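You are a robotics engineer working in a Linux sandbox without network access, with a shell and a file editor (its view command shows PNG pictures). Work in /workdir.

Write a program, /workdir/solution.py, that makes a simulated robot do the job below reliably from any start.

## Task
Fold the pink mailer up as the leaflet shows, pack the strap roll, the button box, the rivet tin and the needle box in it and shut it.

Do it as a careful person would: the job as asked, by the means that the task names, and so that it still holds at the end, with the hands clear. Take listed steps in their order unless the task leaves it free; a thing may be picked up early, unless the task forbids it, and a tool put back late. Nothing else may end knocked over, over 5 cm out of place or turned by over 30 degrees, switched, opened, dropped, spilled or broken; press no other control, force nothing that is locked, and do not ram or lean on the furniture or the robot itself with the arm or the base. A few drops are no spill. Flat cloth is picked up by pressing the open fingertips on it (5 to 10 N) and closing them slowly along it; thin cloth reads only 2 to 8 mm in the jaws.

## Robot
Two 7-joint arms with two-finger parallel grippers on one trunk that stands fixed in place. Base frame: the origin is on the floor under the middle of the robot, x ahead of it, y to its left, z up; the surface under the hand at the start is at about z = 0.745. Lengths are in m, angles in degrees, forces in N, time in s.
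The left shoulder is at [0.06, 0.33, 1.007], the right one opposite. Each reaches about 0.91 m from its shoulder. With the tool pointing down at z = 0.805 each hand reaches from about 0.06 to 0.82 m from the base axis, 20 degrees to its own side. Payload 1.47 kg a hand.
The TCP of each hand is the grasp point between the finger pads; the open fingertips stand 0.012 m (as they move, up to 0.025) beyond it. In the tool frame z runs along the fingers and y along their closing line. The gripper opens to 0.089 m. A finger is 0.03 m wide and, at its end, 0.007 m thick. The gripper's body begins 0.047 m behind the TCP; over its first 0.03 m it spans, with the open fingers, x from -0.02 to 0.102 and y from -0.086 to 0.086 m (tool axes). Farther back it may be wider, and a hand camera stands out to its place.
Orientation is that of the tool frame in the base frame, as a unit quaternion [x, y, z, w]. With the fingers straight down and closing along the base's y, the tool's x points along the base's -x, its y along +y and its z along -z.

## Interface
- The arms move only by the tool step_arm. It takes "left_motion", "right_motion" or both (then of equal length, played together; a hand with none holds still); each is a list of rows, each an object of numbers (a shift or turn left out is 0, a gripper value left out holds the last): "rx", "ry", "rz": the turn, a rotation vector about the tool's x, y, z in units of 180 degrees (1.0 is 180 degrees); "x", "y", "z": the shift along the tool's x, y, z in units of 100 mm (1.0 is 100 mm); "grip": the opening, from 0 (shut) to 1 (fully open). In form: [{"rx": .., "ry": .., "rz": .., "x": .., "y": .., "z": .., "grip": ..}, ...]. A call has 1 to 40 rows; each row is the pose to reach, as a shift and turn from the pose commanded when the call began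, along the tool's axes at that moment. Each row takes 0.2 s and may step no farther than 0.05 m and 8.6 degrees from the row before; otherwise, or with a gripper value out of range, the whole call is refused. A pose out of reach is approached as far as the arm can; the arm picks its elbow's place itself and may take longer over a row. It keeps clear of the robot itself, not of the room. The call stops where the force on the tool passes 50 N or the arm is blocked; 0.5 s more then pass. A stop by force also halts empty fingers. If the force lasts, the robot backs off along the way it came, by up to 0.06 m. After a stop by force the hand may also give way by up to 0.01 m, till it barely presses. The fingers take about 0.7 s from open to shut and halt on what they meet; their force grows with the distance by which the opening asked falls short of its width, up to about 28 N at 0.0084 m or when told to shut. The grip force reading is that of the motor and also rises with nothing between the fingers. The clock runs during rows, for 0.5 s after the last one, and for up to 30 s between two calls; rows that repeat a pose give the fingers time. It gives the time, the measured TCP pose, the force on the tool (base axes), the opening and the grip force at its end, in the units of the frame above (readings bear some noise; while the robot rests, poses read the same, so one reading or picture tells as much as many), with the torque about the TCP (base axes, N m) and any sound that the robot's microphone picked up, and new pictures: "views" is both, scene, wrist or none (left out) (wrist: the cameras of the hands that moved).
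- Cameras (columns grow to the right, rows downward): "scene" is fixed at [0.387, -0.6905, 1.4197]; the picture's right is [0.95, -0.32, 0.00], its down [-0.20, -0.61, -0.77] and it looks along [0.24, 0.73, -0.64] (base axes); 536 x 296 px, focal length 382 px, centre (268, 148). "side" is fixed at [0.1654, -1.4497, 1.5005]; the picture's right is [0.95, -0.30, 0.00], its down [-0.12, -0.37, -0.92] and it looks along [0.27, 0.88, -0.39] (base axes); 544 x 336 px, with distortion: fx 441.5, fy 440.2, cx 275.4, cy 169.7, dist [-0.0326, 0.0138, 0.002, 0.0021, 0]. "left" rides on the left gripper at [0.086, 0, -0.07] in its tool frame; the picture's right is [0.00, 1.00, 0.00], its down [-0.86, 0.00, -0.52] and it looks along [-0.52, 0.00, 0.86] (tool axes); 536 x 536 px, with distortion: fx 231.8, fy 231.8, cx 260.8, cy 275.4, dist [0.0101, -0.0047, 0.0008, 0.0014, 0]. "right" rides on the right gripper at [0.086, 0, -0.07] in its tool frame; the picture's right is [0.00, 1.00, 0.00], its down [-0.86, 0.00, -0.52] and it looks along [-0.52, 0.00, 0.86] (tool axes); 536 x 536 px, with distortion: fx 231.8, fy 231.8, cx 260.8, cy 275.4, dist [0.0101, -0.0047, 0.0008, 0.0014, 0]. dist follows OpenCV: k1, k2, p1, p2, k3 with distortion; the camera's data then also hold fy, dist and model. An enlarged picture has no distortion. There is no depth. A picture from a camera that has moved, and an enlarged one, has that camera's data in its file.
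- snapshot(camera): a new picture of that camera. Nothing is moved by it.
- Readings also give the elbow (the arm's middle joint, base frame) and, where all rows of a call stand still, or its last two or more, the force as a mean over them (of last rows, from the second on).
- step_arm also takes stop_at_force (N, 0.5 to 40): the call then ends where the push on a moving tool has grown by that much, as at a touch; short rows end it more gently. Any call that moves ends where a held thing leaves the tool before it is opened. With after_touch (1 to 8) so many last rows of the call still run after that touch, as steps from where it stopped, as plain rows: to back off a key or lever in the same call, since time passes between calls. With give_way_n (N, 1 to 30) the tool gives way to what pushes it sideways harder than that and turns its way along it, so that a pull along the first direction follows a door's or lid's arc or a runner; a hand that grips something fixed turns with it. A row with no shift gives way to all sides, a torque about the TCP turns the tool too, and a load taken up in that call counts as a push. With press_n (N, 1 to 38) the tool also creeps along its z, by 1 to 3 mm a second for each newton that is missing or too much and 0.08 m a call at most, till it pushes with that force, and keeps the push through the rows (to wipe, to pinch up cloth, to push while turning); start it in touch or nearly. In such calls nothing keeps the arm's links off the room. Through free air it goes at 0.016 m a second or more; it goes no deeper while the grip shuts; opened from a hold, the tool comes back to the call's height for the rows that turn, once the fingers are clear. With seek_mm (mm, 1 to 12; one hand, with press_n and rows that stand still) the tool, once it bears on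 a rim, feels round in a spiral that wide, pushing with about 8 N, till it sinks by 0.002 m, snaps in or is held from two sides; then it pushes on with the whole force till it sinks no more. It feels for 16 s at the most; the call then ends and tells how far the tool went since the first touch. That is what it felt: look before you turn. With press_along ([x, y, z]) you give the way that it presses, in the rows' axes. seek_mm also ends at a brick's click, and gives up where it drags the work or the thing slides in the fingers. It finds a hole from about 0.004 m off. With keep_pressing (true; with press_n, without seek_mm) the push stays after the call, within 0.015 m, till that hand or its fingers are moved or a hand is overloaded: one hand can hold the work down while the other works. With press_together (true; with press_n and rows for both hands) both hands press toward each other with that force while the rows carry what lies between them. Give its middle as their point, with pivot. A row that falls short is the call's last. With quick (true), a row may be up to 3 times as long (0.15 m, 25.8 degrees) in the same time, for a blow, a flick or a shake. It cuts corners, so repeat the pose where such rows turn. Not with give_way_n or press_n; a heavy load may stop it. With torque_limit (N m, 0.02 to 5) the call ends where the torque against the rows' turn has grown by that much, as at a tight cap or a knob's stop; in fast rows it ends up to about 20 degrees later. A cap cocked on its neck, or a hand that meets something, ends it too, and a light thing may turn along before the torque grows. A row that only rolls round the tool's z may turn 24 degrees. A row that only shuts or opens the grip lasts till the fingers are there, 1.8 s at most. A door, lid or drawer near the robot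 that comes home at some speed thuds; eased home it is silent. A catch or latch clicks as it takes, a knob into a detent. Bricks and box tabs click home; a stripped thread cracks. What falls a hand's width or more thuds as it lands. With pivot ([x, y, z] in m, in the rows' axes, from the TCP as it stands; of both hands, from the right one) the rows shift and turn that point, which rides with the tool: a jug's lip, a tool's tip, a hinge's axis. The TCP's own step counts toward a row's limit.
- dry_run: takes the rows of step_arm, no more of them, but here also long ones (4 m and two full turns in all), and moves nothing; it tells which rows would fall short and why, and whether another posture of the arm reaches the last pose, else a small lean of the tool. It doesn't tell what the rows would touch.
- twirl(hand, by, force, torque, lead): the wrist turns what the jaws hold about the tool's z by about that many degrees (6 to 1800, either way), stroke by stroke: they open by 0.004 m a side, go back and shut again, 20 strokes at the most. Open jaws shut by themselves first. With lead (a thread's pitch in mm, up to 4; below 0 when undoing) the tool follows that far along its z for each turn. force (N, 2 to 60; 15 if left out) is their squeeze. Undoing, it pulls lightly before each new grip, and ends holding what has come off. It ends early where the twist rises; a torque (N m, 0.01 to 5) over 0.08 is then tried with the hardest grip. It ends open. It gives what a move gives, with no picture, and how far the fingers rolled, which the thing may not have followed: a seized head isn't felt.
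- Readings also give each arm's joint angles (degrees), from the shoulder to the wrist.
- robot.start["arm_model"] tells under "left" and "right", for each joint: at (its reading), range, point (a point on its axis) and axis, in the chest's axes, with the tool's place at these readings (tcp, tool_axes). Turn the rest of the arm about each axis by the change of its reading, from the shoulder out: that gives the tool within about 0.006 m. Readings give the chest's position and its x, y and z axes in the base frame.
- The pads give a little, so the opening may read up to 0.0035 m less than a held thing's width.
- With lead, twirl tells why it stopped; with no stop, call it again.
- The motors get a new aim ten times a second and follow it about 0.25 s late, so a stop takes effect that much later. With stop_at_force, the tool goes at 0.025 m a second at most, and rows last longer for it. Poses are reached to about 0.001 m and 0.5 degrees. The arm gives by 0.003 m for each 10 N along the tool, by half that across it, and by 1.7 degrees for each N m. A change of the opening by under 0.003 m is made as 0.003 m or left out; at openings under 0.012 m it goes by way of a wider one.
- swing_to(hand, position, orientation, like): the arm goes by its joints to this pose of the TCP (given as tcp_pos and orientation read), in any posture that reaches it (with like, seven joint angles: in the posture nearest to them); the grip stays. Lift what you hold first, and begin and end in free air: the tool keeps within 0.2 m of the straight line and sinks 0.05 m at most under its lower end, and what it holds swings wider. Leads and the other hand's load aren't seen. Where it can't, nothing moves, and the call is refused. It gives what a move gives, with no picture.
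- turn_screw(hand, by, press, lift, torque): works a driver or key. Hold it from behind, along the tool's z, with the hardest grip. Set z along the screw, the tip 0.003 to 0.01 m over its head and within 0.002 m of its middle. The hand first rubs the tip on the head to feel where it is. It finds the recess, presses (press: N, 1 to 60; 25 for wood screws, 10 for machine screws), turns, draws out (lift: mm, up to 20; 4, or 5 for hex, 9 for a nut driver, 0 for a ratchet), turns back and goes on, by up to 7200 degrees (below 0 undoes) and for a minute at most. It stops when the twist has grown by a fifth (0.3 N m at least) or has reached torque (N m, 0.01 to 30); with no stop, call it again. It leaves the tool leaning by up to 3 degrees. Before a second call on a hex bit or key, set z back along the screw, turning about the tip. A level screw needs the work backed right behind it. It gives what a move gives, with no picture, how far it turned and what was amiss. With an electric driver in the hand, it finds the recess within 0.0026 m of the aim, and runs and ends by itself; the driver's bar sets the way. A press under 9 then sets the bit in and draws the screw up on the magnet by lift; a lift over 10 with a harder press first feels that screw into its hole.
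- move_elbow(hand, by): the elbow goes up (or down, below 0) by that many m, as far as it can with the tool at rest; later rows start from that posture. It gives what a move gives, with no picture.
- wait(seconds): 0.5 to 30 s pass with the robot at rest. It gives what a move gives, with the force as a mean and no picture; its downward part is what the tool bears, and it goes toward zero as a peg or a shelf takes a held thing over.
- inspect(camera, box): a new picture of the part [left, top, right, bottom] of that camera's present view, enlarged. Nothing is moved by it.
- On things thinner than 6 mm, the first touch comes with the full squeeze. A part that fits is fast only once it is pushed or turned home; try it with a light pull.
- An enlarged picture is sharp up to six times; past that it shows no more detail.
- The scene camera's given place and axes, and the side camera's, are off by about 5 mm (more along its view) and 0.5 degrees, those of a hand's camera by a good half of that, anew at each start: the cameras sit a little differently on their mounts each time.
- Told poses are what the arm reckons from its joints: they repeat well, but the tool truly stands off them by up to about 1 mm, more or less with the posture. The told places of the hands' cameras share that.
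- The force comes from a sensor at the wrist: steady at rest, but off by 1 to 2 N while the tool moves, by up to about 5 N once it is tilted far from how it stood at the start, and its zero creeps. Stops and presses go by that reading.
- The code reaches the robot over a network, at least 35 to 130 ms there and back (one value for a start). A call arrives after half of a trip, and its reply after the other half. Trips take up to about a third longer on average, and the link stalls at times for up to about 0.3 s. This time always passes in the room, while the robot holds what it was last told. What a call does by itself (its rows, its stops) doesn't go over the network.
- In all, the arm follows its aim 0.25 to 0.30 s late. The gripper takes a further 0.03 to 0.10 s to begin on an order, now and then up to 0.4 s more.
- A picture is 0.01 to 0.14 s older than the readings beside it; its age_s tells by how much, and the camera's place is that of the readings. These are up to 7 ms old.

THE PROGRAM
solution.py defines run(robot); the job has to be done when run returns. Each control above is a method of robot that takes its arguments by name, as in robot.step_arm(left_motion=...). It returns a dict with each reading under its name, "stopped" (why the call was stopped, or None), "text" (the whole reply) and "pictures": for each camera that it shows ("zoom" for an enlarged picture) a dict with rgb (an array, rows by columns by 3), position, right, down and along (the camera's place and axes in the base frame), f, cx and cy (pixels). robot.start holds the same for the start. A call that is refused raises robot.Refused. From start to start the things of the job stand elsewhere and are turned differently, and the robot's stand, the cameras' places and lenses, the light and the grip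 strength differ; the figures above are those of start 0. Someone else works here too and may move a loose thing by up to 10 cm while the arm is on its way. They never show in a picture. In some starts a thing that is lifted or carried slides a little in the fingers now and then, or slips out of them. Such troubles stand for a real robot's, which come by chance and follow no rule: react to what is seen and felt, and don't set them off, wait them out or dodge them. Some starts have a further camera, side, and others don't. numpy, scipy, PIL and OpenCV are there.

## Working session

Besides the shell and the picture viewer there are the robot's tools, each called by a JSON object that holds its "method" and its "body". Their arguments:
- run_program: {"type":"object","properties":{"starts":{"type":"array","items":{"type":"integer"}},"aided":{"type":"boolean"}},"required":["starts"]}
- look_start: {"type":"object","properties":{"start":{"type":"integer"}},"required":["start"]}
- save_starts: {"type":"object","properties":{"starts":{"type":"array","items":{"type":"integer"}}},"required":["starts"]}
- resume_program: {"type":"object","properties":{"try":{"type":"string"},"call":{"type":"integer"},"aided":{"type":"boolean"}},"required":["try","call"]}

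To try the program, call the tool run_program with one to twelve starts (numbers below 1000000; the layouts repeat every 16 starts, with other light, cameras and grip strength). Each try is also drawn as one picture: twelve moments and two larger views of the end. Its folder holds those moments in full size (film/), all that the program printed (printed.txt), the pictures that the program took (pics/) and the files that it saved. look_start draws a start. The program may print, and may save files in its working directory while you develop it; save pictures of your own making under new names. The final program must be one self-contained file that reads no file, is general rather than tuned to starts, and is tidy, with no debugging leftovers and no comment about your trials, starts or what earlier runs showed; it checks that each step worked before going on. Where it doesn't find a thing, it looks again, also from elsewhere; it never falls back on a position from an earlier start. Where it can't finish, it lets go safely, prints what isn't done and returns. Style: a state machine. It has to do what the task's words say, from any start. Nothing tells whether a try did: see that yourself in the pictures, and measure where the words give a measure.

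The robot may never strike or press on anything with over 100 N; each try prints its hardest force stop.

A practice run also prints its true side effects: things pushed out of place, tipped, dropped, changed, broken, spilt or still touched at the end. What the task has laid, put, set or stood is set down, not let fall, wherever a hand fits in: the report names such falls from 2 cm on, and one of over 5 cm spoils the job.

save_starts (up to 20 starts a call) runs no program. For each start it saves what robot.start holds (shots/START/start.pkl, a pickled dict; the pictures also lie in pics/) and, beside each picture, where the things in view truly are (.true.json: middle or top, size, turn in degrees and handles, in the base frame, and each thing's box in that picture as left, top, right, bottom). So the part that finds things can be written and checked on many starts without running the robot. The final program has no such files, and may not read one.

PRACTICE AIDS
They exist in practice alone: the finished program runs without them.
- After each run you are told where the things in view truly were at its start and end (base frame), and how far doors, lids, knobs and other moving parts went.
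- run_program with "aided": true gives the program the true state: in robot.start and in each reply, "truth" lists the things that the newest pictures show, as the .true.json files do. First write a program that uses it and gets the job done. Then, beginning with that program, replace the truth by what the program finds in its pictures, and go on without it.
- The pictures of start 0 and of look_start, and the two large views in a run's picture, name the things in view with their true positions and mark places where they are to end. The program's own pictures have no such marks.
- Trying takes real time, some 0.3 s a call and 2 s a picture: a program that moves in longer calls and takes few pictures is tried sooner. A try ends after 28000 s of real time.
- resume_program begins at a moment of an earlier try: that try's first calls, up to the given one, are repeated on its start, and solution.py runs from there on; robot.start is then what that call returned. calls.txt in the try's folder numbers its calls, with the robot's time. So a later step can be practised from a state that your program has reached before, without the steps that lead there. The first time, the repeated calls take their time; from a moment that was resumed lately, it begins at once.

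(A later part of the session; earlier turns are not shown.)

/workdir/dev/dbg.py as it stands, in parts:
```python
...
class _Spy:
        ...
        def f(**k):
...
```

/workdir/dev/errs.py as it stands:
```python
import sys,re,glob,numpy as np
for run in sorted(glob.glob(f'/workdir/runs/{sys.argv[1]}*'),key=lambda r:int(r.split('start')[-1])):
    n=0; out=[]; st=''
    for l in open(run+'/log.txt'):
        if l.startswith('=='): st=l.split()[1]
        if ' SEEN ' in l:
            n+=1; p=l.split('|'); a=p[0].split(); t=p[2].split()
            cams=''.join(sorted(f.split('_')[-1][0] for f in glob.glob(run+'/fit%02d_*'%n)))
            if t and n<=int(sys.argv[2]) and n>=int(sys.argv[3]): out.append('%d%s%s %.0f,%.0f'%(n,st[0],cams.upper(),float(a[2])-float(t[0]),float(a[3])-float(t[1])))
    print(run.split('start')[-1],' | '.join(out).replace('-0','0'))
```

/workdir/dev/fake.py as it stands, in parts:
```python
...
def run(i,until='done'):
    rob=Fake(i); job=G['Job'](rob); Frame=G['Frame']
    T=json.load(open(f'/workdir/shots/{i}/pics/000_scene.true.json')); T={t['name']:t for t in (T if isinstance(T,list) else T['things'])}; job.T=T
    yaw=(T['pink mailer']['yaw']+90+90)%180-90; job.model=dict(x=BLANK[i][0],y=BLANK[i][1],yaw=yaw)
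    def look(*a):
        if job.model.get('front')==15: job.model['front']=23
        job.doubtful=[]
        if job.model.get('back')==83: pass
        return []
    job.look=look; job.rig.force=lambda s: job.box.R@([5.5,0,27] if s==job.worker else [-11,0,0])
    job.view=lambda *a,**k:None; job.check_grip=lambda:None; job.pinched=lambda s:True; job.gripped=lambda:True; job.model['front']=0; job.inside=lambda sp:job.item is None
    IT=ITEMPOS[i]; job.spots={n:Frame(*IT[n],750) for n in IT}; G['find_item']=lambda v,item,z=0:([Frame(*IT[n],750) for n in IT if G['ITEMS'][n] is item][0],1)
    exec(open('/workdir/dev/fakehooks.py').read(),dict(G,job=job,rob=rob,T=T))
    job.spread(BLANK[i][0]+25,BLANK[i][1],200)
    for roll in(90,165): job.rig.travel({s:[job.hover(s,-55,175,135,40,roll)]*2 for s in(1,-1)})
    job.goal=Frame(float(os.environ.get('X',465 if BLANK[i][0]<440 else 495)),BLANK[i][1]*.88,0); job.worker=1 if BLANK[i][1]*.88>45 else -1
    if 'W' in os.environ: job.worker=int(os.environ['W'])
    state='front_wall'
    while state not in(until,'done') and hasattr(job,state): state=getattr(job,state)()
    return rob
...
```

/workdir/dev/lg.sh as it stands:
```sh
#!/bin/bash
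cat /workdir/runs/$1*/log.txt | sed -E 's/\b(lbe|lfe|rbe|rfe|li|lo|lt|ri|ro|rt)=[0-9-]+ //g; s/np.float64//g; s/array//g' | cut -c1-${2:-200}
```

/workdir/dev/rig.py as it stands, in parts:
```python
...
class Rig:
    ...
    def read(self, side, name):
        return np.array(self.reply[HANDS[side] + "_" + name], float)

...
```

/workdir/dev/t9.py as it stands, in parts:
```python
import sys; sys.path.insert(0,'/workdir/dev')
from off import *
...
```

```bash
cd /workdir; grep -h -E "FELT|mounts" runs/060_start*/log.txt | sed -E 's/\b(lbe|lfe|rbe|rfe|li|lo|lt|ri|ro|rt)=[0-9-]+ //g' | cut -c1-160; python3 dev/errs.py 060 24 4; awk '/== sides/{f=1} f' runs/060_start12/log.txt | cut -c1-200 | head -24
```

```text
9 mounts [0.5, -0.1, 0.4, 0.6, 1.1, -0.5, -0.5, -0.3, -0.1, -0.1, 3.1, -2.4, -0.2, -0.5] |  | 422 30 746 y5 t0 | L -0.2 -0.1 0.0 R -0.1 0.0 0.1 
224 FELT 0.0 -> y 16.6 | f=88 | 460 15 746 y3 t0 | L 0.3 0.3 0.1 R 0.0 -0.3 1.3 
279 FELT -0.8 -> y 13.9 | f=88 | 459 16 747 y4 t0 | L 0.0 0.4 2.3 R -0.1 -0.2 0.2 
388 FELT -1.5 -> y 12.3 | f=90 | 458 15 748 y4 t2 | L 0.8 0.7 1.1 R 0.1 -0.3 0.9 
484 FELT 15.4 -> y 2.5 | f=88 | 454 26 746 y8 t0 | L 0.1 1.3 1.0 R -1.9 -2.4 6.0 
9 mounts [-0.1, 0.3, 0.0, -0.0, -0.8, 7.5, -0.7, 0.3, -0.1, -0.5, 0.1, -0.8, 0.3, -0.9] |  | 487 47 746 y14 t0 | L 0.1 0.0 0.2 R 0.2 0.0 0.5 
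190 FELT -3.3 -> y 87.5 | f=88 | 493 85 747 y-3 t0 | L 0.5 -0.2 0.5 R 0.3 0.5 -0.2 
277 FELT 16.0 -> y 66.3 | f=88 | 493 90 747 y-2 t0 | L 0.1 0.0 2.5 R 0.0 0.8 -0.3 
340 FELT -6.9 -> y 90.3 | b=81 f=88 | 489 89 747 y-3 t0 | L 0.7 -0.4 1.3 R -0.1 0.8 -0.6 
445 FELT -9.6 -> y 99.8 | f=88 | 486 95 747 y-2 t0 | L -0.1 0.7 2.3 R -0.1 0.2 -0.7 
11 mounts [0.4, -0.2, 0.4, -2.3, 1.4, 0.7, -0.9, -0.5, -0.2, -0.3, 1.2, -2.9, 0.9, -0.9] |  | 564 84 746 y23 t0 | L 0.0 0.0 -0.1 R -0.1 0.3 0.3 
196 FELT 0.1 -> y 64.8 | f=88 | 492 68 747 y-5 t0 | L -0.3 0.0 0.2 R -0.3 0.0 0.4 
249 FELT -0.9 -> y 68.2 | f=88 | 491 66 747 y-5 t0 | L -0.3 0.0 -0.2 R 0.4 0.3 -0.2 
10 mounts [0.0, 0.3, 0.0, -0.8, 2.1, 6.4, -0.8, -0.2, -0.2, -0.7, -1.5, -0.7, 2.7, -0.6] |  | 436 52 746 y-17 t0 | L 0.2 0.0 0.0 R -0.1 0.3 0.2 
10 mounts [-0.1, 0.3, 0.1, -2.1, 1.7, 9.6, -1.0, 0.2, 0.2, -0.2, 1.1, 0.7, 5.3, -0.8] |  | 445 -45 746 y-14 t0 | L 0.0 0.0 -0.3 R -0.1 0.0 0.0 
254 FELT -3.3 -> y -24.8 | f=88 | 492 -24 747 y5 t0 | L -0.3 0.5 0.3 R -0.6 -0.4 0.4 
309 FELT 0.5 -> y -25.0 | f=89 | 490 -22 748 y5 t1 | L 0.7 0.4 0.6 R -0.3 0.2 -0.4 
1 4sLR -1,-4 | 5fL -1,0 | 6fL 0,0 | 7fR 0,-3 | 8pR 0,-4 | 9bR 0,-4 | 10rLR 0,-1 | 11bR 0,-4 | 12bR 0,-4 | 13bLR 0,0 | 14eR 0,-4 | 15eR -1,-4 | 16eLR 0,-3 | 17eL -1,1 | 18eL 0,1 | 19eLR -1,0 | 20sL -2,1 | 21sLR 1,-1 | 22sR -1,-2 | 23sR -1,-2 | 24rLR -1,-1
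2 4sLR -1,-2 | 5fL -1,1 | 6fL -1,1 | 7fR 1,-2 | 8pR 0,-4 | 9bR 0,-3 | 10rLR -1,-1 | 11bR 0,-4 | 12bR 0,-3 | 13rLR 0,0 | 14bR 0,-3 | 15bR 1,-3
8 4sLR 0,-1 | 5fL -1,0 | 6rLR 1,0 | 7fL 0,0 | 8rLR 1,0 | 9fL 0,0 | 10fL -1,1 | 11fR 2,0 | 12pR 1,-2 | 13bR 2,-2 | 14bLR 0,1 | 15eR 1,-1 | 16eR 1,-1 | 17eLR 2,0 | 18eL -1,2 | 19eL -1,1 | 20eLR 0,1 | 21sL -1,1 | 22sLR 2,0 | 23sR 0,-1 | 24sR 0,-2
12 4sLR -2,-1 | 5fR -3,0 | 6fR -3,0 | 7fL 1,0 | 8pL 2,1 | 9bL 2,0 | 10bLR 0,0 | 11eL 2,1 | 12eL 1,1 | 13eLR 0,1 | 14eR -3,0 | 15eR -2,0 | 16eLR -2,0 | 17sR -3,0 | 18rLR -2,0 | 19sR -5,-1 | 20sR -4,-1 | 21rLR -5,-10 | 22sR -6,-6 | 23sR -5,-5 | 24rLR -7,-3
14 4sLR 1,-2 | 5fR 0,-2 | 6fR 0,-2 | 7fL 1,2 | 8pL 0,2 | 9bL 0,2 | 10bLR 1,-1 | 11eL 1,3 | 12eL 0,2 | 13eLR 2,0 | 14eR 0,-2 | 15eR 0,-2 | 16eLR 1,-2 | 17sR 1,-2 | 18sLR 0,-1 | 19sL 0,2 | 20sL 0,2 | 21sLR 0,2
== sides 181.5
184 SEEN 489.9 84.2 y-2.8 b=70 f=88 lbe=84 lfe=92 rbe=85 rfe=95 mis 0.00 | b=69 f=88 lbe=83 lfe=89 rfe=94 | 493 84 747 y-3 t0 | L -0.1 -0.9 4.1 R 0.2 -0.2 -0.1 
190 FELT -3.3 -> y 87.5 | f=88 lbe=83 lfe=89 rbe=85 rfe=95 | 493 85 747 y-3 t0 | L 0.5 -0.2 0.5 R 0.3 0.5 -0.2 
194 hoisted | f=62 lbe=83 lfe=89 rfe=94 Z lbe=42 ri=28 | 487 85 774 y-3 t26 | L 0.3 -0.2 0.1 R 0.6 0.6 -1.1 
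195 scooped | f=62 lbe=83 lfe=89 rfe=94 ri=3 ro=5 rt=3 Z lbe=40 ri=38 | 487 85 774 y-3 t26 | L 0.6 0.8 -0.1 R 0.1 -1.0 -1.2 
208 righted | b=87 f=88 lbe=83 lfe=89 rfe=94 Z b=32 lbe=32 ri=70 | 493 85 747 y-3 t0 | L 0.2 0.3 0.4 R 1.1 0.5 -2.2 
218 rolled | b=85 f=88 lbe=83 lfe=89 rbe=90 rfe=94 ri=56 ro=90 rt=93 | 493 85 747 y-3 t0 | L 0.2 1.1 -0.4 R -0.9 -1.2 3.9 
220 squeezed w 20.8 | f=88 lbe=83 lfe=89 rbe=89 rfe=90 ri=79 ro=89 rt=87 | 494 86 746 y-3 t0 | L 0.5 2.7 -1.1 R -0.6 0.1 10.3 
223 squeezed w 9.2 | f=89 lbe=83 lfe=89 rbe=90 rfe=90 ri=110 ro=90 rt=70 | 494 87 747 y-3 t1 | L 0.6 3.8 0.5 R 0.0 -3.9 0.3 
225 dragged | f=88 lbe=83 lfe=89 rbe=90 rfe=90 ri=110 ro=90 rt=70 | 494 87 747 y-3 t0 | L 0.9 3.9 0.4 R -5.0 -9.1 17.8 
231 pressed | f=88 lbe=83 lfe=89 rbe=90 rfe=90 ri=63 ro=90 rt=94 | 493 85 746 y-3 t0 | L 1.5 0.6 -1.1 R -7.1 -4.3 26.2 
234 squeezed w 52.8 | b=86 f=88 lbe=83 lfe=89 rbe=95 rfe=86 ri=59 ro=59 rt=58 | 492 83 747 y-3 t0 | L -0.4 -3.4 0.9 R -1.6 6.2 29.1 
238 squeezed w 52.8 | b=86 f=88 lbe=83 lfe=89 rbe=90 rfe=86 ri=62 ro=58 rt=56 | 492 83 747 y-3 t0 | L -0.4 -3.7 1.0 R -1.2 5.5 29.2 
241 squeezed w 52.4 | b=86 f=88 lbe=83 lfe=89 rbe=86 rfe=86 ri=62 ro=57 rt=56 | 492 84 747 y-3 t0 | L -0.3 -3.2 0.9 R -0.9 4.3 29.5 
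242 TROUBLE the tabs of a side wall do not click in | b=87 f=88 lbe=83 lfe=89 rbe=87 rfe=88 ri=62 ro=57 rt=56 | 492 84 746 y-3 t0 | L 0.4 -2.3 -1.0 R -3.3 -3.8 31.3 
== recover 242.1
264 doubt [('front', 79, 78), ('back', 82, 84), ('left front ear', 91, 91), ('left back ear', 83, 82), ('right front ear', 102, 37), ('right back ear', 94, 32), ('right outer', 54, 60), ('right top', 
264 SEEN 492.5 84.2 y-3.9 b=84 f=78 lbe=82 lfe=91 rbe=32 rfe=37 ri=13 ro=60 rt=5 mis 0.01 | lfe=89 rbe=84 rfe=88 ri=62 ro=47 rt=52 | 495 84 746 y-3 t0 | L 0.3 0.1 0.4 R 0.4 -0.5 0.3 
== sides 263.9
269 SEEN 490.0 82.8 y-3.0 b=84 f=79 lbe=82 lfe=91 rbe=26 rfe=38 ri=36 ro=60 rt=-17 mis 0.01 | f=77 lbe=83 lfe=89 rfe=88 ri=62 ro=47 rt=52 | 495 84 746 y-3 t0 | L 0.5 -0.2 0.2 R -0.1 0.1 0.3 
274 SEEN 484.5 82.2 y-2.9 b=83 f=89 lbe=82 lfe=91 rbe=24 rfe=10 ri=49 ro=59 rt=-29 mis 0.01 | b=83 f=88 lbe=83 lfe=89 rfe=88 ri=62 rt=52 | 489 83 746 y-3 t0 | L 0.1 -0.8 3.8 R 0.1 0.1 0.7 
277 FELT 16.0 -> y 66.3 | f=88 lbe=83 lfe=89 rbe=85 rfe=88 ro=41 rt=66 | 493 90 747 y-2 t0 | L 0.1 0.0 2.5 R 0.0 0.8 -0.3 
280 hoisted | b=77 f=62 lbe=83 lfe=89 rfe=88 ro=40 rt=65 Z b=24 lbe=42 | 486 90 774 y-2 t26 | L 0.1 -0.2 0.3 R 0.8 0.3 -0.7 
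282 scooped | f=62 lbe=83 lfe=89 rfe=88 ro=40 rt=65 Z lbe=42 ri=96 | 486 90 774 y-2 t26 | L 0.0 -0.3 0.2 R 0.5 -0.3 -1.1 
```

```bash
cd /workdir; awk '/== sides/{f=1} f' runs/060_start1/log.txt | sed -E 's/\b(lbe|lfe)=[0-9-]+ //g'| cut -c1-200 | head -28; cat runs/060_start2/printed.txt | cut -c1-330 | head; dev/lg.sh 060_start2 150 | sed -n 7,30p
```

```text
== sides 216.0
219 SEEN 459.4 16.6 y2.5 b=69 f=88 rbe=81 rfe=90 mis 0.00 | b=67 f=88 rbe=82 rfe=88 | 461 16 747 y3 t0 | L 0.2 0.1 0.2 R 0.1 1.1 3.1 
224 FELT 0.0 -> y 16.6 | f=88 rbe=82 rfe=88 | 460 15 746 y3 t0 | L 0.3 0.3 0.1 R 0.0 -0.3 1.3 
227 hoisted | f=62 rbe=82 rfe=88 Z li=28 rbe=40 | 454 15 774 y3 t26 | L 0.5 0.0 0.4 R 0.0 -0.1 0.4 
229 scooped | f=62 li=2 lo=4 lt=2 rbe=82 rfe=88 Z li=36 rbe=42 | 454 14 774 y3 t26 | L 0.2 0.6 0.2 R 0.2 -0.2 0.3 
242 righted | b=87 f=88 rbe=82 rfe=88 Z b=32 li=70 rbe=32 | 461 15 747 y3 t0 | L 0.1 0.1 0.2 R 0.1 -0.2 0.7 
251 rolled | b=84 f=88 li=60 lo=90 lt=91 rbe=82 rfe=88 | 461 16 747 y3 t0 | L 0.0 -0.9 1.8 R 0.3 1.2 -0.6 
253 squeezed w 19.6 | f=88 li=83 lo=89 lt=84 rbe=82 rfe=88 | 461 15 746 y3 t0 | L -1.7 -3.2 10.8 R 0.1 0.4 0.0 
256 squeezed w 9.2 | f=88 li=110 lo=90 lt=70 rbe=82 rfe=88 | 461 15 747 y3 t0 | L -0.2 0.0 2.6 R 0.4 -0.4 0.4 
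258 dragged | f=88 li=109 lo=90 lt=72 rbe=82 rfe=88 | 461 14 747 y3 t0 | L -8.4 5.3 24.6 R 1.2 -0.7 0.2 
264 pressed | f=88 li=88 lo=90 lt=92 rbe=82 rfe=88 | 460 15 746 y3 t0 | L -8.0 4.8 27.0 R 1.7 -1.0 -1.1 heard: click, click
265 SEEN 461.2 15.1 y1.7 b=94 f=86 rbe=83 rfe=90 mis 0.01 | b=88 f=88 lo=90 lt=91 rbe=82 rfe=88 | 460 16 747 y3 t0 | L 0.1 0.1 0.0 R -0.1 -0.4 0.6 
270 SEEN 459.2 13.5 y3.7 b=95 f=88 rbe=80 rfe=87 mis 0.02 | f=88 li=88 lo=90 lt=91 rfe=88 | 460 16 746 y3 t0 | L 0.2 0.2 0.1 R 0.0 -0.1 0.6 
275 SEEN 458.2 13.1 y3.9 b=94 f=88 rbe=80 rfe=87 mis 0.02 | b=88 f=88 li=88 lo=90 lt=91 rfe=88 | 459 15 747 y4 t0 | L -0.5 0.9 3.5 R -0.1 -0.3 0.5 
279 FELT -0.8 -> y 13.9 | f=88 li=88 lo=90 lt=91 rbe=82 rfe=88 | 459 16 747 y4 t0 | L 0.0 0.4 2.3 R -0.1 -0.2 0.2 
282 hoisted | b=88 f=89 li=88 lo=90 lt=91 Z b=78 li=90 ri=18 | 459 22 792 y4 t8 | L 0.4 -0.1 -0.5 R 0.1 -0.5 0.8 
284 scooped | f=89 li=88 lo=90 lt=91 Z li=90 ri=18 | 458 23 792 y4 t8 | L 0.2 0.0 -0.5 R -0.1 -0.3 0.4 
300 rolled | f=89 li=88 lo=90 lt=91 rbe=82 rfe=87 | 461 14 747 y4 t1 | L -0.7 1.3 8.1 R 0.1 -0.1 0.5 
302 squeezed w 2.8 | f=89 li=88 lo=90 lt=91 rbe=82 rfe=90 | 461 14 747 y4 t1 | L 0.1 1.2 7.2 R -0.5 -2.8 3.0 
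304 dragged | f=89 li=88 lo=90 lt=91 rbe=82 rfe=90 | 461 14 747 y4 t0 | L 1.5 1.5 6.8 R -5.3 -8.5 21.8 
309 pressed | f=90 li=88 lo=90 lt=91 rbe=82 rfe=97 | 461 15 747 y4 t0 | L 3.6 0.3 6.5 R -5.4 -4.3 27.3 
312 squeezed w 2.8 | f=90 li=88 lo=90 lt=91 rbe=82 rfe=90 | 461 14 749 y4 t2 | L -0.5 1.3 7.8 R 0.6 -2.4 2.9 
314 dragged | f=90 li=88 lo=90 lt=91 rbe=82 rfe=90 | 461 14 748 y4 t1 | L 2.1 1.0 6.3 R -4.8 -8.5 23.2 
320 pressed | f=90 li=88 lo=90 lt=91 rbe=82 rfe=97 | 461 15 747 y4 t0 | L 3.6 0.5 5.9 R -5.5 -3.9 26.9 
323 squeezed w 2.8 | f=90 li=88 lo=90 lt=91 rbe=82 rfe=90 | 460 14 749 y4 t2 | L -0.5 1.1 7.9 R 0.1 -2.5 2.6 
325 dragged | f=90 li=88 lo=90 lt=91 rbe=82 rfe=90 | 460 14 748 y4 t1 | L 1.6 1.0 7.0 R -4.7 -8.5 22.9 
330 pressed | f=90 li=88 lo=90 lt=91 rbe=82 rfe=97 | 460 14 747 y4 t0 | L 3.3 0.1 6.0 R -4.5 -3.3 26.7 
334 squeezed w 2.8 | f=90 li=88 lo=90 lt=91 rbe=82 rfe=90 | 461 15 749 y4 t2 | L -0.7 1.7 7.8 R 1.1 -1.9 2.2 
   SHORT left hand out of reach, approached as far as the arm can: row 7 (row 7: joint 7 at its end (1 is at the shoulder); short by 0.005 m and 5.0 degrees) [array([ -41.,   77.,   94.,  134.,   89.,  -60., -175.]), array([-4., 70., 32., 50., 12., 93.,  1.])] [array([0. , 1.5, 0.2]), array([ 1.3, -0.4, -0.9])]
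72 back_wall TROUBLE a pose is out of reach
   SHORT right hand out of reach, approached as far as the arm can: row 4 (row 4: the arm is stretched; short by 0.036 m and 0.0 degrees) [array([ -41.,   77.,   94.,  134.,   89.,  -60., -175.]), array([  1.,  81.,  33.,  23.,  10., 108.,   4.])] [array([0. , 0.8, 0.1]), array([1.2, 0.1, 0.4])]
   SHORT left hand out of reach, approached as far as the arm can: row 4 (row 4: joint 7 at its end (1 is at the shoulder); short by 0.028 m and 1.0 degrees) [array([ -40.,   82.,   97.,  133.,   88.,  -66., -176.]), array([-40., -21.,  52., 133.,  19.,  62., -70.])] [array([0. , 0.6, 0.1]), array([0. , 0.3, 0.1])]
80 recover TROUBLE a pose is out of reach
   SHORT left hand out of reach, approached as far as the arm can: row 3 (row 3: joint 7 at its end (1 is at the shoulder); short by 0.027 m and 1.0 degrees) [array([ -41.,   84.,   99.,  134.,   88.,  -69., -176.]), array([-40., -21.,  52., 133.,  19.,  62., -70.])] [array([-0.3,  0.7,  0.3]), array([-0.4,  0.1, -0.1])]
   SHORT left hand out of reach, approached as far as the arm can: row 1 (row 1: joint 7 at its end (1 is at the shoulder); short by 0.03 m and 3.0 degrees) [array([ -43.,   76.,   97.,  134.,   93.,  -63., -175.]), array([-40., -21.,  52., 133.,  19.,  62., -70.])] [array([-0.2,  1. ,  0. ]), array([ 0. ,  0.4, -0.1])]
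   SHORT right hand out of reach, approached as far as the arm can: row 6 (row 6: the arm is stretched; short by 0.013 m and 7.0 degrees) [array([ -37.,   33.,   72.,  150.,   36.,  -29., -120.]), array([ -2.,  76.,  44.,  24., -11., 105.,   5.])] [array([-1.1,  2.2,  0.2]), array([ 0.6, -0.1, -0.1])]
107 back_wall TROUBLE a pose is out of reach
   SHORT right hand out of reach, approached as far as the arm can: row 3 (row 3: the arm is stretched; short by 0.036 m and 0.0 degrees) [array([ -37.,   33.,   72.,  150.,   36.,  -29., -120.]), array([ -2.,  76.,  44.,  24., -11., 105.,   5.])] [array([-1. ,  2. ,  0.3]), array([ 0.6, -0.1, -0.2])]
10 goal [495.          40.49333592 745.        ] 300.0 |  | 436 52 746 y-17 t0 | L 0.2 0.0 0.0 R -0.1 0.3 0.2 
== front_wall 10.2
18 doubt [('front', -1, -1)] 66 66 |  | 436 52 746 y-17 t0 | L 0.4 0.2 0.4 R 0.2 0.0 -0.5 
18 SEEN 435.3 52.6 y-16.4 f=-1 mis 0.00 |  | 436 52 746 y-17 t0 | L 0.4 0.2 0.4 R 0.2 0.0 -0.5 
22 level 0.1 |  | 436 52 746 y-17 t0 | L 0.3 0.0 2.8 R 0.4 0.1 -0.2 
31 edge [ 2.4 -0.8 -1.3][-10.9  -1.6   3.2] |  | 436 52 746 y-17 t0 | L -10.9 1.5 3.2 R 6.3 -2.7 25.1 
39 doubt [('front', 22, 22)] 53 53 | f=22 | 436 52 746 y-17 t0 | L 0.0 0.0 0.1 R 6.0 -2.8 25.4 
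39 SEEN 435.2 53.2 y-16.5 f=22 mis 0.00 | f=22 | 436 52 746 y-17 t0 | L 0.0 0.0 0.1 R 6.0 -2.8 25.4 
48 doubt [('front', 87, 88)] 93 92 | f=88 | 437 53 746 y-17 t0 | L 0.3 0.3 3.4 R 0.4 0.4 -0.3 
48 SEEN 437.8 50.8 y-16.2 f=87 mis 0.00 | f=88 | 437 53 746 y-17 t0 | L 0.3 0.3 3.4 R 0.4 0.4 -0.3 
== place 47.9
50 SEEN 435.9 49.4 y-16.3 f=86 mis 0.00 | f=88 | 436 53 746 y-17 t0 | L 0.7 0.1 2.6 R 0.1 0.1 -0.3 
== back_wall 61.4
63 SEEN 496.5 36.8 y0.1 f=87 mis 0.00 | f=88 | 496 40 747 y0 t0 | L 0.1 0.5 3.9 R -0.4 0.1 0.0 
72 TROUBLE a pose is out of reach | f=78 | 496 40 751 y0 t0 | L 0.0 1.5 0.2 R 1.3 -0.4 -0.9 
== recover 72.1
80 TROUBLE a pose is out of reach | f=77 | 495 39 747 y0 t0 | L 0.0 0.6 0.1 R 0.0 0.3 0.1 
== recover 80.3
93 doubt [('front', 86, 105)] 53325 38571 | f=77 | 583 30 747 y-3 t0 | L 0.2 -0.1 0.3 R -0.2 0.5 0.1 
93 SEEN 582.2 29.1 y-2.7 f=77 mis 0.00 | f=77 | 583 30 747 y-3 t0 | L 0.2 -0.1 0.3 R -0.2 0.5 0.1 
== back_wall 92.6
100 SEEN 583.4 26.5 y-2.6 f=77 mis 0.00 | f=77 | 583 30 747 y-3 t0 | L 0.1 0.7 0.0 R -0.2 0.2 -0.2 
105 SEEN 584.2 26.2 y-2.4 f=88 mis 0.00 | f=88 | 584 29 747 y-3 t0 | L -0.5 0.8 3.8 R -0.7 0.1 0.0 
107 TROUBLE a pose is out of reach | f=49 | 583 28 777 y-3 t6 | L -1.1 2.2 0.2 R 0.6 -0.1 -0.1 
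```

```bash
cd /workdir; cat > dev/seat.py <<'E'
import sys,re,glob
for run in sorted(sum((glob.glob(f'/workdir/runs/{a}*') for a in sys.argv[1:]),[])):
    try: L=open(run+'/log.txt').read().split('\n')
    except: continue
    out=None; done=set(); n=0
    for i,l in enumerate(L):
        p=l.split('|')
        if len(p)<4: continue
        A=dict(re.findall(r'(\w+)=(-?\d+)',p[1].split(' Z ')[0])); f=p[3].split(); F={'l':f[1:4],'r':f[5:8]}; tag=p[0].split()[1]; t=p[2].split()
        if tag=='SEEN' and t: err=(float(p[0].split()[2])-float(t[0]),float(p[0].split()[3])-float(t[1]))
        if tag=='FELT' and t: err=(err[0],float(p[0].split()[5])-float(t[1]))
        if tag=='rolled':
            if out: print(out)
            n+=1; q=L[i+1].split('|')[3].split(); s='l' if float(q[3])>float(q[7]) else 'r'
            out='%s %s out%+.1f x%+.0f: '%(run.split('/')[-1].replace('start',''),s,err[1]*(1 if s=='l' else -1),err[0])
            if n>2: out=None
        if out and tag in('rolled','squeezed','dragged','pressed') and len(out)<170:
            out+=' %s%s %s/%s%s'%(tag[0].upper(),p[0].split()[3] if tag=='squeezed' else '',A.get(s+'i',''),A.get(s+'t',''),('(%s,%s)'%tuple(F[s][1:]) if tag=='dragged' else '')+(' CLICK' if 'click' in l else ''))
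    if out: print(out)
E
python3 dev/seat.py 053 058 060; grep -h -E "hoisted|scooped" runs/060_start{8,14}/log.txt | sed -E 's/\b(lbe|lfe|rbe|rfe)=[0-9-]+ //g' | cut -c1-150
```

```text
053_0 r out-0.4 x+1:  R 58/93 S20.4 82/84 S9.6 109/72 D 108/72(-8.1,22.9) P 87/92 CLICK
053_0 l out+0.7 x-3:  R 52/99 S23.3 68/94 S9.2 108/72 D 107/73(4.2,26.1) P 87/94 CLICK
257 hoisted | f=62 Z li=28 | 485 -24 774 y5 t26 | L 1.1 0.2 -0.3 R -0.7 0.4 -0.2 
258 scooped | f=62 li=2 lo=4 lt=2 Z li=36 | 485 -24 774 y5 t26 | L 0.4 0.9 -0.9 R -0.8 -1.6 -0.3 
312 hoisted | b=88 f=89 li=86 lo=90 lt=93 Z b=88 li=88 ri=56 | 490 -23 802 y5 t1 | L 0.3 -0.1 -0.8 R -1.0 -0.1 0.0 
314 scooped | f=89 li=86 lo=90 lt=93 Z li=88 ri=56 | 491 -23 802 y5 t1 | L 0.5 -0.4 -0.9 R -1.0 0.3 0.1 
199 hoisted | b=72 f=62 Z b=24 ri=28 | 485 69 774 y-5 t26 | L -0.6 -0.2 -0.2 R -0.3 0.2 -0.1 
200 scooped | b=72 f=62 Z b=24 ri=28 | 485 73 774 y-5 t26 | L -0.9 6.1 0.5 R 0.4 -6.8 0.1 
252 hoisted | f=88 ri=92 ro=90 rt=87 Z li=56 ri=88 | 492 67 801 y-5 t0 | L -0.3 0.2 -0.1 R -0.1 0.0 -0.6 
253 scooped | b=88 f=88 ri=92 ro=90 rt=87 Z b=86 li=56 ri=88 | 491 67 801 y-5 t0 | L -0.3 0.2 -0.2 R -0.1 -0.1 -0.5 Traceback (most recent call last):
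  File "/workdir/dev/seat.py", line 9, in <module>
    A=dict(re.findall(r'(\w+)=(-?\d+)',p[1].split(' Z ')[0])); f=p[3].split(); F={'l':f[1:4],'r':f[5:8]}; tag=p[0].split()[1]; t=p[2].split()
                                                                                                              ~~~~~~~~~~~~^^^
IndexError: list index out of range
```

```bash
cd /workdir; sed -i 's/        if len(p)<4: continue/        if len(p)<4 or len(p[0].split())<2: continue/' dev/seat.py; python3 dev/seat.py 053 058 060 | cut -c1-150
```

```text
053_0 r out-0.4 x+1:  R 58/93 S20.4 82/84 S9.6 109/72 D 108/72(-8.1,22.9) P 87/92 CLICK
053_0 l out+0.7 x-3:  R 52/99 S23.3 68/94 S9.2 108/72 D 107/73(4.2,26.1) P 87/94 CLICK
053_10 l out+0.3 x-0:  R 61/90 S9.2 109/72 D 100/81(6.8,31.5) CLICK
053_5 l out+1.6 x-0:  R 55/98 S20.4 81/85 S9.2 110/70 D 100/80(3.8,20.7) CLICK P 90/89
053_5 r out+1.3 x+0:  R 55/98 S21.2 77/88 S9.2 109/71 D 102/78(-3.1,20.9) P 90/89 CLICK
053_6 l out+1.6 x+1:  R 58/93 S18.9 86/82 S9.2 108/72 D 108/72(6.6,22.8) P 94/85 CLICK
053_6 r out-0.9 x-1:  R 50/99 S22.9 70/93 S19.2 90/79 S9.6 109/71 D 108/72(-5.7,30.4) P 86/94 CLICK
053_9 l out+1.9 x-2:  R 56/98 S20.5 80/86 S9.3 109/71 D 108/72(3.5,25.5) P 90/90 CLICK
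053_9 r out+0.9 x-2:  R 52/99 S21.8 76/89 S9.6 108/72 D 104/77(-6.2,23.3) P 86/94 CLICK
058_1 l out+0.3 x+0:  R 61/90 S19.2 87/81 S9.6 110/70 D 110/70(5.9,23.3) P 89/91 CLICK
058_1 r out+5.5 x-0:  R 6/89 S33.2 7/97 S34.0 9/99 S34.0 9/99 S34.0 9/99 S34.0 9/99
058_10 l out-0.8 x-1:  R 54/98 S20.7 79/86 S9.2 109/71 D 100/80(5.7,21.6) CLICK P 87/94
058_10 r out+2.3 x-2:  R 54/99 S22.3 73/91 S9.2 109/71 D 107/73(-4.5,26.0) P 91/88 CLICK P /
058_11 l out+2.2 x+1:  R 64/89 S9.2 108/72 D 108/72(8.4,27.2) P 86/94 CLICK
058_11 r out-2.0 x-1:  R 49/100 S22.5 70/92 S9.2 109/71 D 108/72(-6.7,22.8) P 86/94 CLICK P /
058_2 l out+1.1 x-2:  R 55/96 S19.5 85/83 S9.6 109/71 D 100/80(5.5,21.7) CLICK P 86/94
058_2 r out+5.2 x+2:  R 60/100 S43.2 63/98 S45.9 63/98 S47.1 63/98 S47.1 63/98 S47.1 63/98
058_3 l out+0.8 x+0:  R 64/88 S9.3 110/70 D 109/71(7.8,28.0) P 91/89 CLICK
058_3 r out+1.8 x+2:  R 54/99 S22.5 71/92 S9.3 110/70 D 100/80(-1.5,22.9) CLICK P 93/87 P /
058_4 l out+1.7 x+0:  R 59/96 S9.2 109/71 D 100/80(4.6,25.4) CLICK P 91/89
058_4 r out+3.2 x-2:  R 55/99 S23.1 67/95 S9.2 109/71 D 107/73(-2.6,24.5) P 92/88 CLICK P /
058_7 l out+0.6 x-0:  R 61/93 S18.2 90/79 S9.3 109/71 D 109/71(6.1,23.7) P 90/90 CLICK
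058_7 r out-0.8 x+3:  R 52/99 S23.0 68/94 S9.3 108/72 D 108/73(-7.1,25.1) P 87/94 CLICK P /
058_8 l out+0.8 x-1:  R 56/95 S19.6 83/84 S9.1 109/71 D 109/72(4.6,24.2) P 90/90 CLICK
058_8 r out+0.7 x+2:  R 53/100 S22.8 69/94 S9.1 108/73 D 100/81(-4.7,23.0) CLICK P 86/94 P /
060_1 l out+1.6 x-2:  R 60/91 S19.6 83/84 S9.2 110/70 D 109/72(5.3,24.6) P 88/92 CLICK
060_1 l out-2.1 x-1:  R 88/91 S2.8 88/91 D 88/91(1.5,6.8) P 88/91 S2.8 88/91 D 88/91(1.0,6.3) P 88/91 S2.8 88/91 D 88/91(1.0,7.0) P 88/91 S2.8 88/91 D
060_12 r out-2.5 x-3:  R 56/93 S20.8 79/87 S9.2 110/70 D 110/70(-9.1,17.8) P 63/94 S52.8 59/58 S52.8 62/56 S52.4 62/56
060_12 r out-1.3 x-5:  R -38/155 S43.2 -38/159 S27.2 /159 S3.2 82/98 D 83/98(1.4,16.5) P 65/116 S3.2 58/125 D 58/124(1.4,27.7) P 56/126 S3.6 58/125 D 
060_14 r out+3.2 x+1:  R 62/93 S9.4 109/71 D 104/76(-5.6,27.7) P 92/87 CLICK
060_14 l out+2.2 x-0:  R 52/99 S21.8 74/90 S9.4 109/71 D 100/80(1.5,20.1) CLICK P 89/90
060_8 l out-0.8 x-1:  R 58/91 S21.3 78/87 S9.7 108/72 D 108/72(9.8,23.9) P 86/94 CLICK
060_8 r out+3.0 x+0:  R 52/99 S22.0 74/90 S9.1 109/71 D 107/73(-1.2,20.3) P 90/90 CLICK
```

```bash
cd /workdir; grep -h -E "^[0-9]+ (level|edge)" runs/05[38]_*/log.txt runs/060*/log.txt | awk -F'|' '{print $1 $4}' | paste - - | sed -E 's/ +/ /g' | cut -c1-190
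```

```text
17 level 0.0 L 0.2 -0.4 -0.5 R -0.8 -0.9 3.6 	26 edge [ 1.7 -0.3 -1.3][-11.3 -3. 3.8] L 6.2 0.3 25.1 R -11.3 -2.9 3.8 
16 level 0.1 L -0.5 1.5 5.2 R 0.0 0.1 0.0 	25 edge [ 2.1 -0.1 -0.7][-11.6 -1.5 2.8] L -11.7 0.0 2.8 R 7.0 -1.3 24.6 
14 level 0.1 L -1.2 1.2 4.6 R 0.3 0.0 0.0 	23 edge [ 1.7 -0.5 0.8][-10.8 -0.1 -0.2] L -9.1 -5.9 -0.2 R 4.5 3.2 26.6 
22 level 0.1 L 0.3 -0.1 3.2 R 0.0 -0.6 0.2 	32 edge [ 2.1 0. -0.9][-11.7 2.6 5.3] L -11.6 3.0 5.3 R 7.2 -1.5 24.0 
14 level -0.6 L 0.1 0.0 2.7 R 0.3 0.3 -0.2 	24 edge [ 1.4 0.2 -1.8][-12.1 3.4 3.9] L -11.4 5.3 3.9 R 5.4 -1.9 25.3 
16 level -0.3 L -0.8 0.4 4.4 R 0.0 0.1 -0.1 	25 edge [ 1.7 0.2 -1.4][-11. 0.8 2.8] L -9.2 6.1 2.8 R 6.2 -4.0 24.4 
16 level 0.1 L -1.1 1.6 5.3 R 0.0 -0.1 0.3 	25 edge [ 1.9 -0.1 -0.7][-11.7 -0.5 3.9] L -11.6 -1.4 3.9 R 7.0 0.3 25.5 
16 level 0.0 L -0.4 1.6 5.4 R 0.0 0.0 0.0 	25 edge [ 3. -0.8 -1.3][-11.5 -0.7 4.2] L -11.5 0.8 4.2 R 6.5 -1.3 26.0 
16 level -0.5 L -1.0 0.9 3.7 R 0.0 0.2 -0.1 	25 edge [ 2.3 0.7 -1.6][-11.9 1.5 3.2] L -10.6 5.6 3.2 R 6.0 -2.7 25.3 
17 level 0.0 L -0.7 1.2 4.7 R 0.2 0.3 -0.1 	26 edge [ 2.1 -0.9 -1.3][-11.5 -0.5 4. ] L -11.2 2.8 4.0 R 5.9 -3.5 24.4 
15 level 0.1 L -1.2 1.2 4.2 R 0.2 0.0 -0.2 	24 edge [ 1.9 -0.3 0.4][-11. 1.5 0.5] L -10.1 -4.7 0.5 R 4.9 4.4 25.1 
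20 level 0.2 L -1.0 0.2 4.0 R -0.3 0.0 -0.1 	30 edge [ 1.3 -1.1 -0.8][-11.9 3.2 2.5] L -12.1 2.1 2.5 R 6.3 0.7 24.7 
16 level -0.2 L -0.9 1.4 4.4 R -0.6 -0.2 -0.2 	26 edge [ 2. -0.8 -1.2][-11.7 2.6 3.4] L -12.0 0.5 3.4 R 6.5 0.9 24.5 
17 level 0.1 L -0.5 0.7 3.3 R -0.3 0.2 0.0 	26 edge [23.6 -1. 2.6][-1.6 -0.2 4. ] L -1.6 0.2 4.0 R 5.0 -2.4 25.7 
51 level -0.6 L -1.9 0.7 6.4 R -0.5 0.2 0.0 	60 edge [ 2.5 -0. -1.8][-12. 1.9 5.2] L -11.2 4.6 5.2 R 4.9 -2.7 26.6 
19 level -0.1 L -0.6 1.8 4.8 R -0.1 0.0 0.2 	28 edge [ 2.4 0.7 -1.1][-11.1 0.1 3.7] L -11.1 -0.8 3.7 R 5.5 -0.4 25.9 
20 level 0.1 L 0.2 -0.3 0.1 R -0.2 -0.3 4.0 	29 edge [ 4.5 0.9 -1.1][-11.3 -2.6 5. ] L 5.6 2.0 25.9 R -10.4 -5.2 5.0 
22 level 0.7 L 0.0 0.1 0.0 R -0.9 -0.9 4.5 	31 edge [ 3. -0.3 -0.8][-11.4 -0.8 3.6] L 5.1 3.8 25.3 R -10.2 -5.1 3.6 
22 level 0.1 L 0.3 0.0 2.8 R 0.4 0.1 -0.2 	31 edge [ 2.4 -0.8 -1.3][-10.9 -1.6 3.2] L -10.9 1.5 3.2 R 6.3 -2.7 25.1 
21 level 0.1 L -0.1 -0.7 2.9 R -0.3 0.1 -0.1 	30 edge [22.9 -1.5 2.6][-1.2 -0.5 2.9] L -1.3 -0.2 2.9 R 6.5 -2.3 25.4 
52 level 0.1 L -0.1 1.0 3.0 R -0.6 0.2 0.2 	61 edge [21.8 -1. 2.3][-3.5 -0.2 4.9] L -3.5 0.6 4.9 R 6.0 -1.6 27.6 
83 level -0.4 L -1.2 2.3 7.6 R -0.7 0.1 -0.1 	92 edge [ 2.3 -0.1 -1.4][-11.6 2.3 5.1] L -10.8 4.8 5.1 R 6.3 -1.1 26.2 
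```

```bash
cd /workdir; cat > dev/j6.py <<'E'
import sys; sys.path.insert(0,'/workdir/dev')
from fake import *
W={}
for i in map(int,sys.argv[1:]):
    for e in run(i,os.environ.get('U','done')).log:
        k=re.sub(r':\d+','',e['where']) if 0 else e['where']
        if abs(e['q'][5])<float(os.environ.get('M',15)): W.setdefault(k,{}).setdefault('%d%s'%(i,e['h'][0]),[]).append(e['q'][5])
for k,v in W.items(): print('%-36s'%k,' '.join('%s:%.0f..%.0f'%(a,min(b),max(b)) for a,b in v.items()))
E
sed -i 's/^import sys; sys.path/import re,sys; sys.path/' dev/j6.py; export OMP_NUM_THREADS=1; sed -i 's/job.look=look;/job.look=look; job.feel_corner=lambda s:None;/' dev/fake.py; python3 dev/j6.py 1 2 10 6 14 | cut -c1-170
```

```text
take_ear:1004<back_wall:978          1l:6..14 2r:-8..10 10l:1..13 6l:-5..6 14r:-6..7
take_ear:1006<back_wall:978          1l:8..13 2r:8..12 10l:10..15 6l:-10..10 14r:-2..13
back_wall:984                        1r:-14..8 2l:-2..14 10r:-11..10 6r:14..14 14l:5..11
back_wall:986                        1r:-7..8 2l:4..14 10r:-5..10 14l:10..14
hold:834<ears:1018                   1l:14..14 1r:11..15 2r:11..14 10l:13..14 10r:12..13 6l:4..11 14r:6..14
pinch_front:839<hold:835             1l:14..14 1r:11..11 2r:11..11 10l:13..13 10r:12..12 6l:4..4 14r:6..6
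release:851<hold:829                 1l:14..14 2r:11..13 10l:13..13 6l:4..9 14r:6..12
roll_side:1095<sides:1050            1l:10..15 1r:10..15 2r:9..15 2l:11..14 10l:10..15 10r:10..14 6l:10..15 6r:13..15 14r:10..15 14l:13..15
front_wall:909                       2r:2..14
pinch_front:839<front_wall:910       2r:2..2
pinch_front:844<front_wall:910       2r:2..2
place:959                            2r:6..13
release:851<back_wall:981            2r:13..15 10l:10..10 6l:4..10 14r:8..13
seat_tabs:1105<sides:1051            2l:13..15 6r:11..13 14l:14..15
press_floor:932<front_wall:894       10r:14..15
seat_tabs:1101<sides:1051            6r:13..14
seat_tabs:1106<sides:1051            6r:13..13
```

```bash
cd /workdir; ls; ls dev; wc -l dev/rig.py dev/see.py dev/see2.py dev/job1.py dev/job2.py dev/dbg.py; cat dev/mk.sh
```

```text
dev
pics
runs
shots
solution.py
start0
base.py
cam.py
clear.py
dbg.py
errs.py
exp1.py
fake.py
fakehooks.py
fall.sh
ftrace.py
ikwall.py
ikwall2.py
j6.py
job1.py
job2.py
kin.py
lg.sh
mk.sh
mont.py
off.py
old
res.py
rig.py
seat.py
see.py
see2.py
sk1.py
sk2.py
sk3.py
spy.py
spy2.py
t1.py
t10.py
t2.py
t3.py
t4.py
t5.py
t6.py
t7.py
t8.py
t9.py
  205 dev/rig.py
  290 dev/see.py
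   48 dev/see2.py
  167 dev/job1.py
  683 dev/job2.py
   78 dev/dbg.py
 1471 total
#!/bin/bash
# mk.sh 'python body of run()'
cd /workdir; cat dev/rig.py dev/see*.py dev/job?.py dev/dbg.py dev/exp1.py > solution.py; printf '\n\ndef run(robot):\n    %s\n' "$1" >> solution.py; python3 -c "import ast;ast.parse(open('solution.py').read())"; python3 -m pyflakes solution.py 2>/dev/null | head
```

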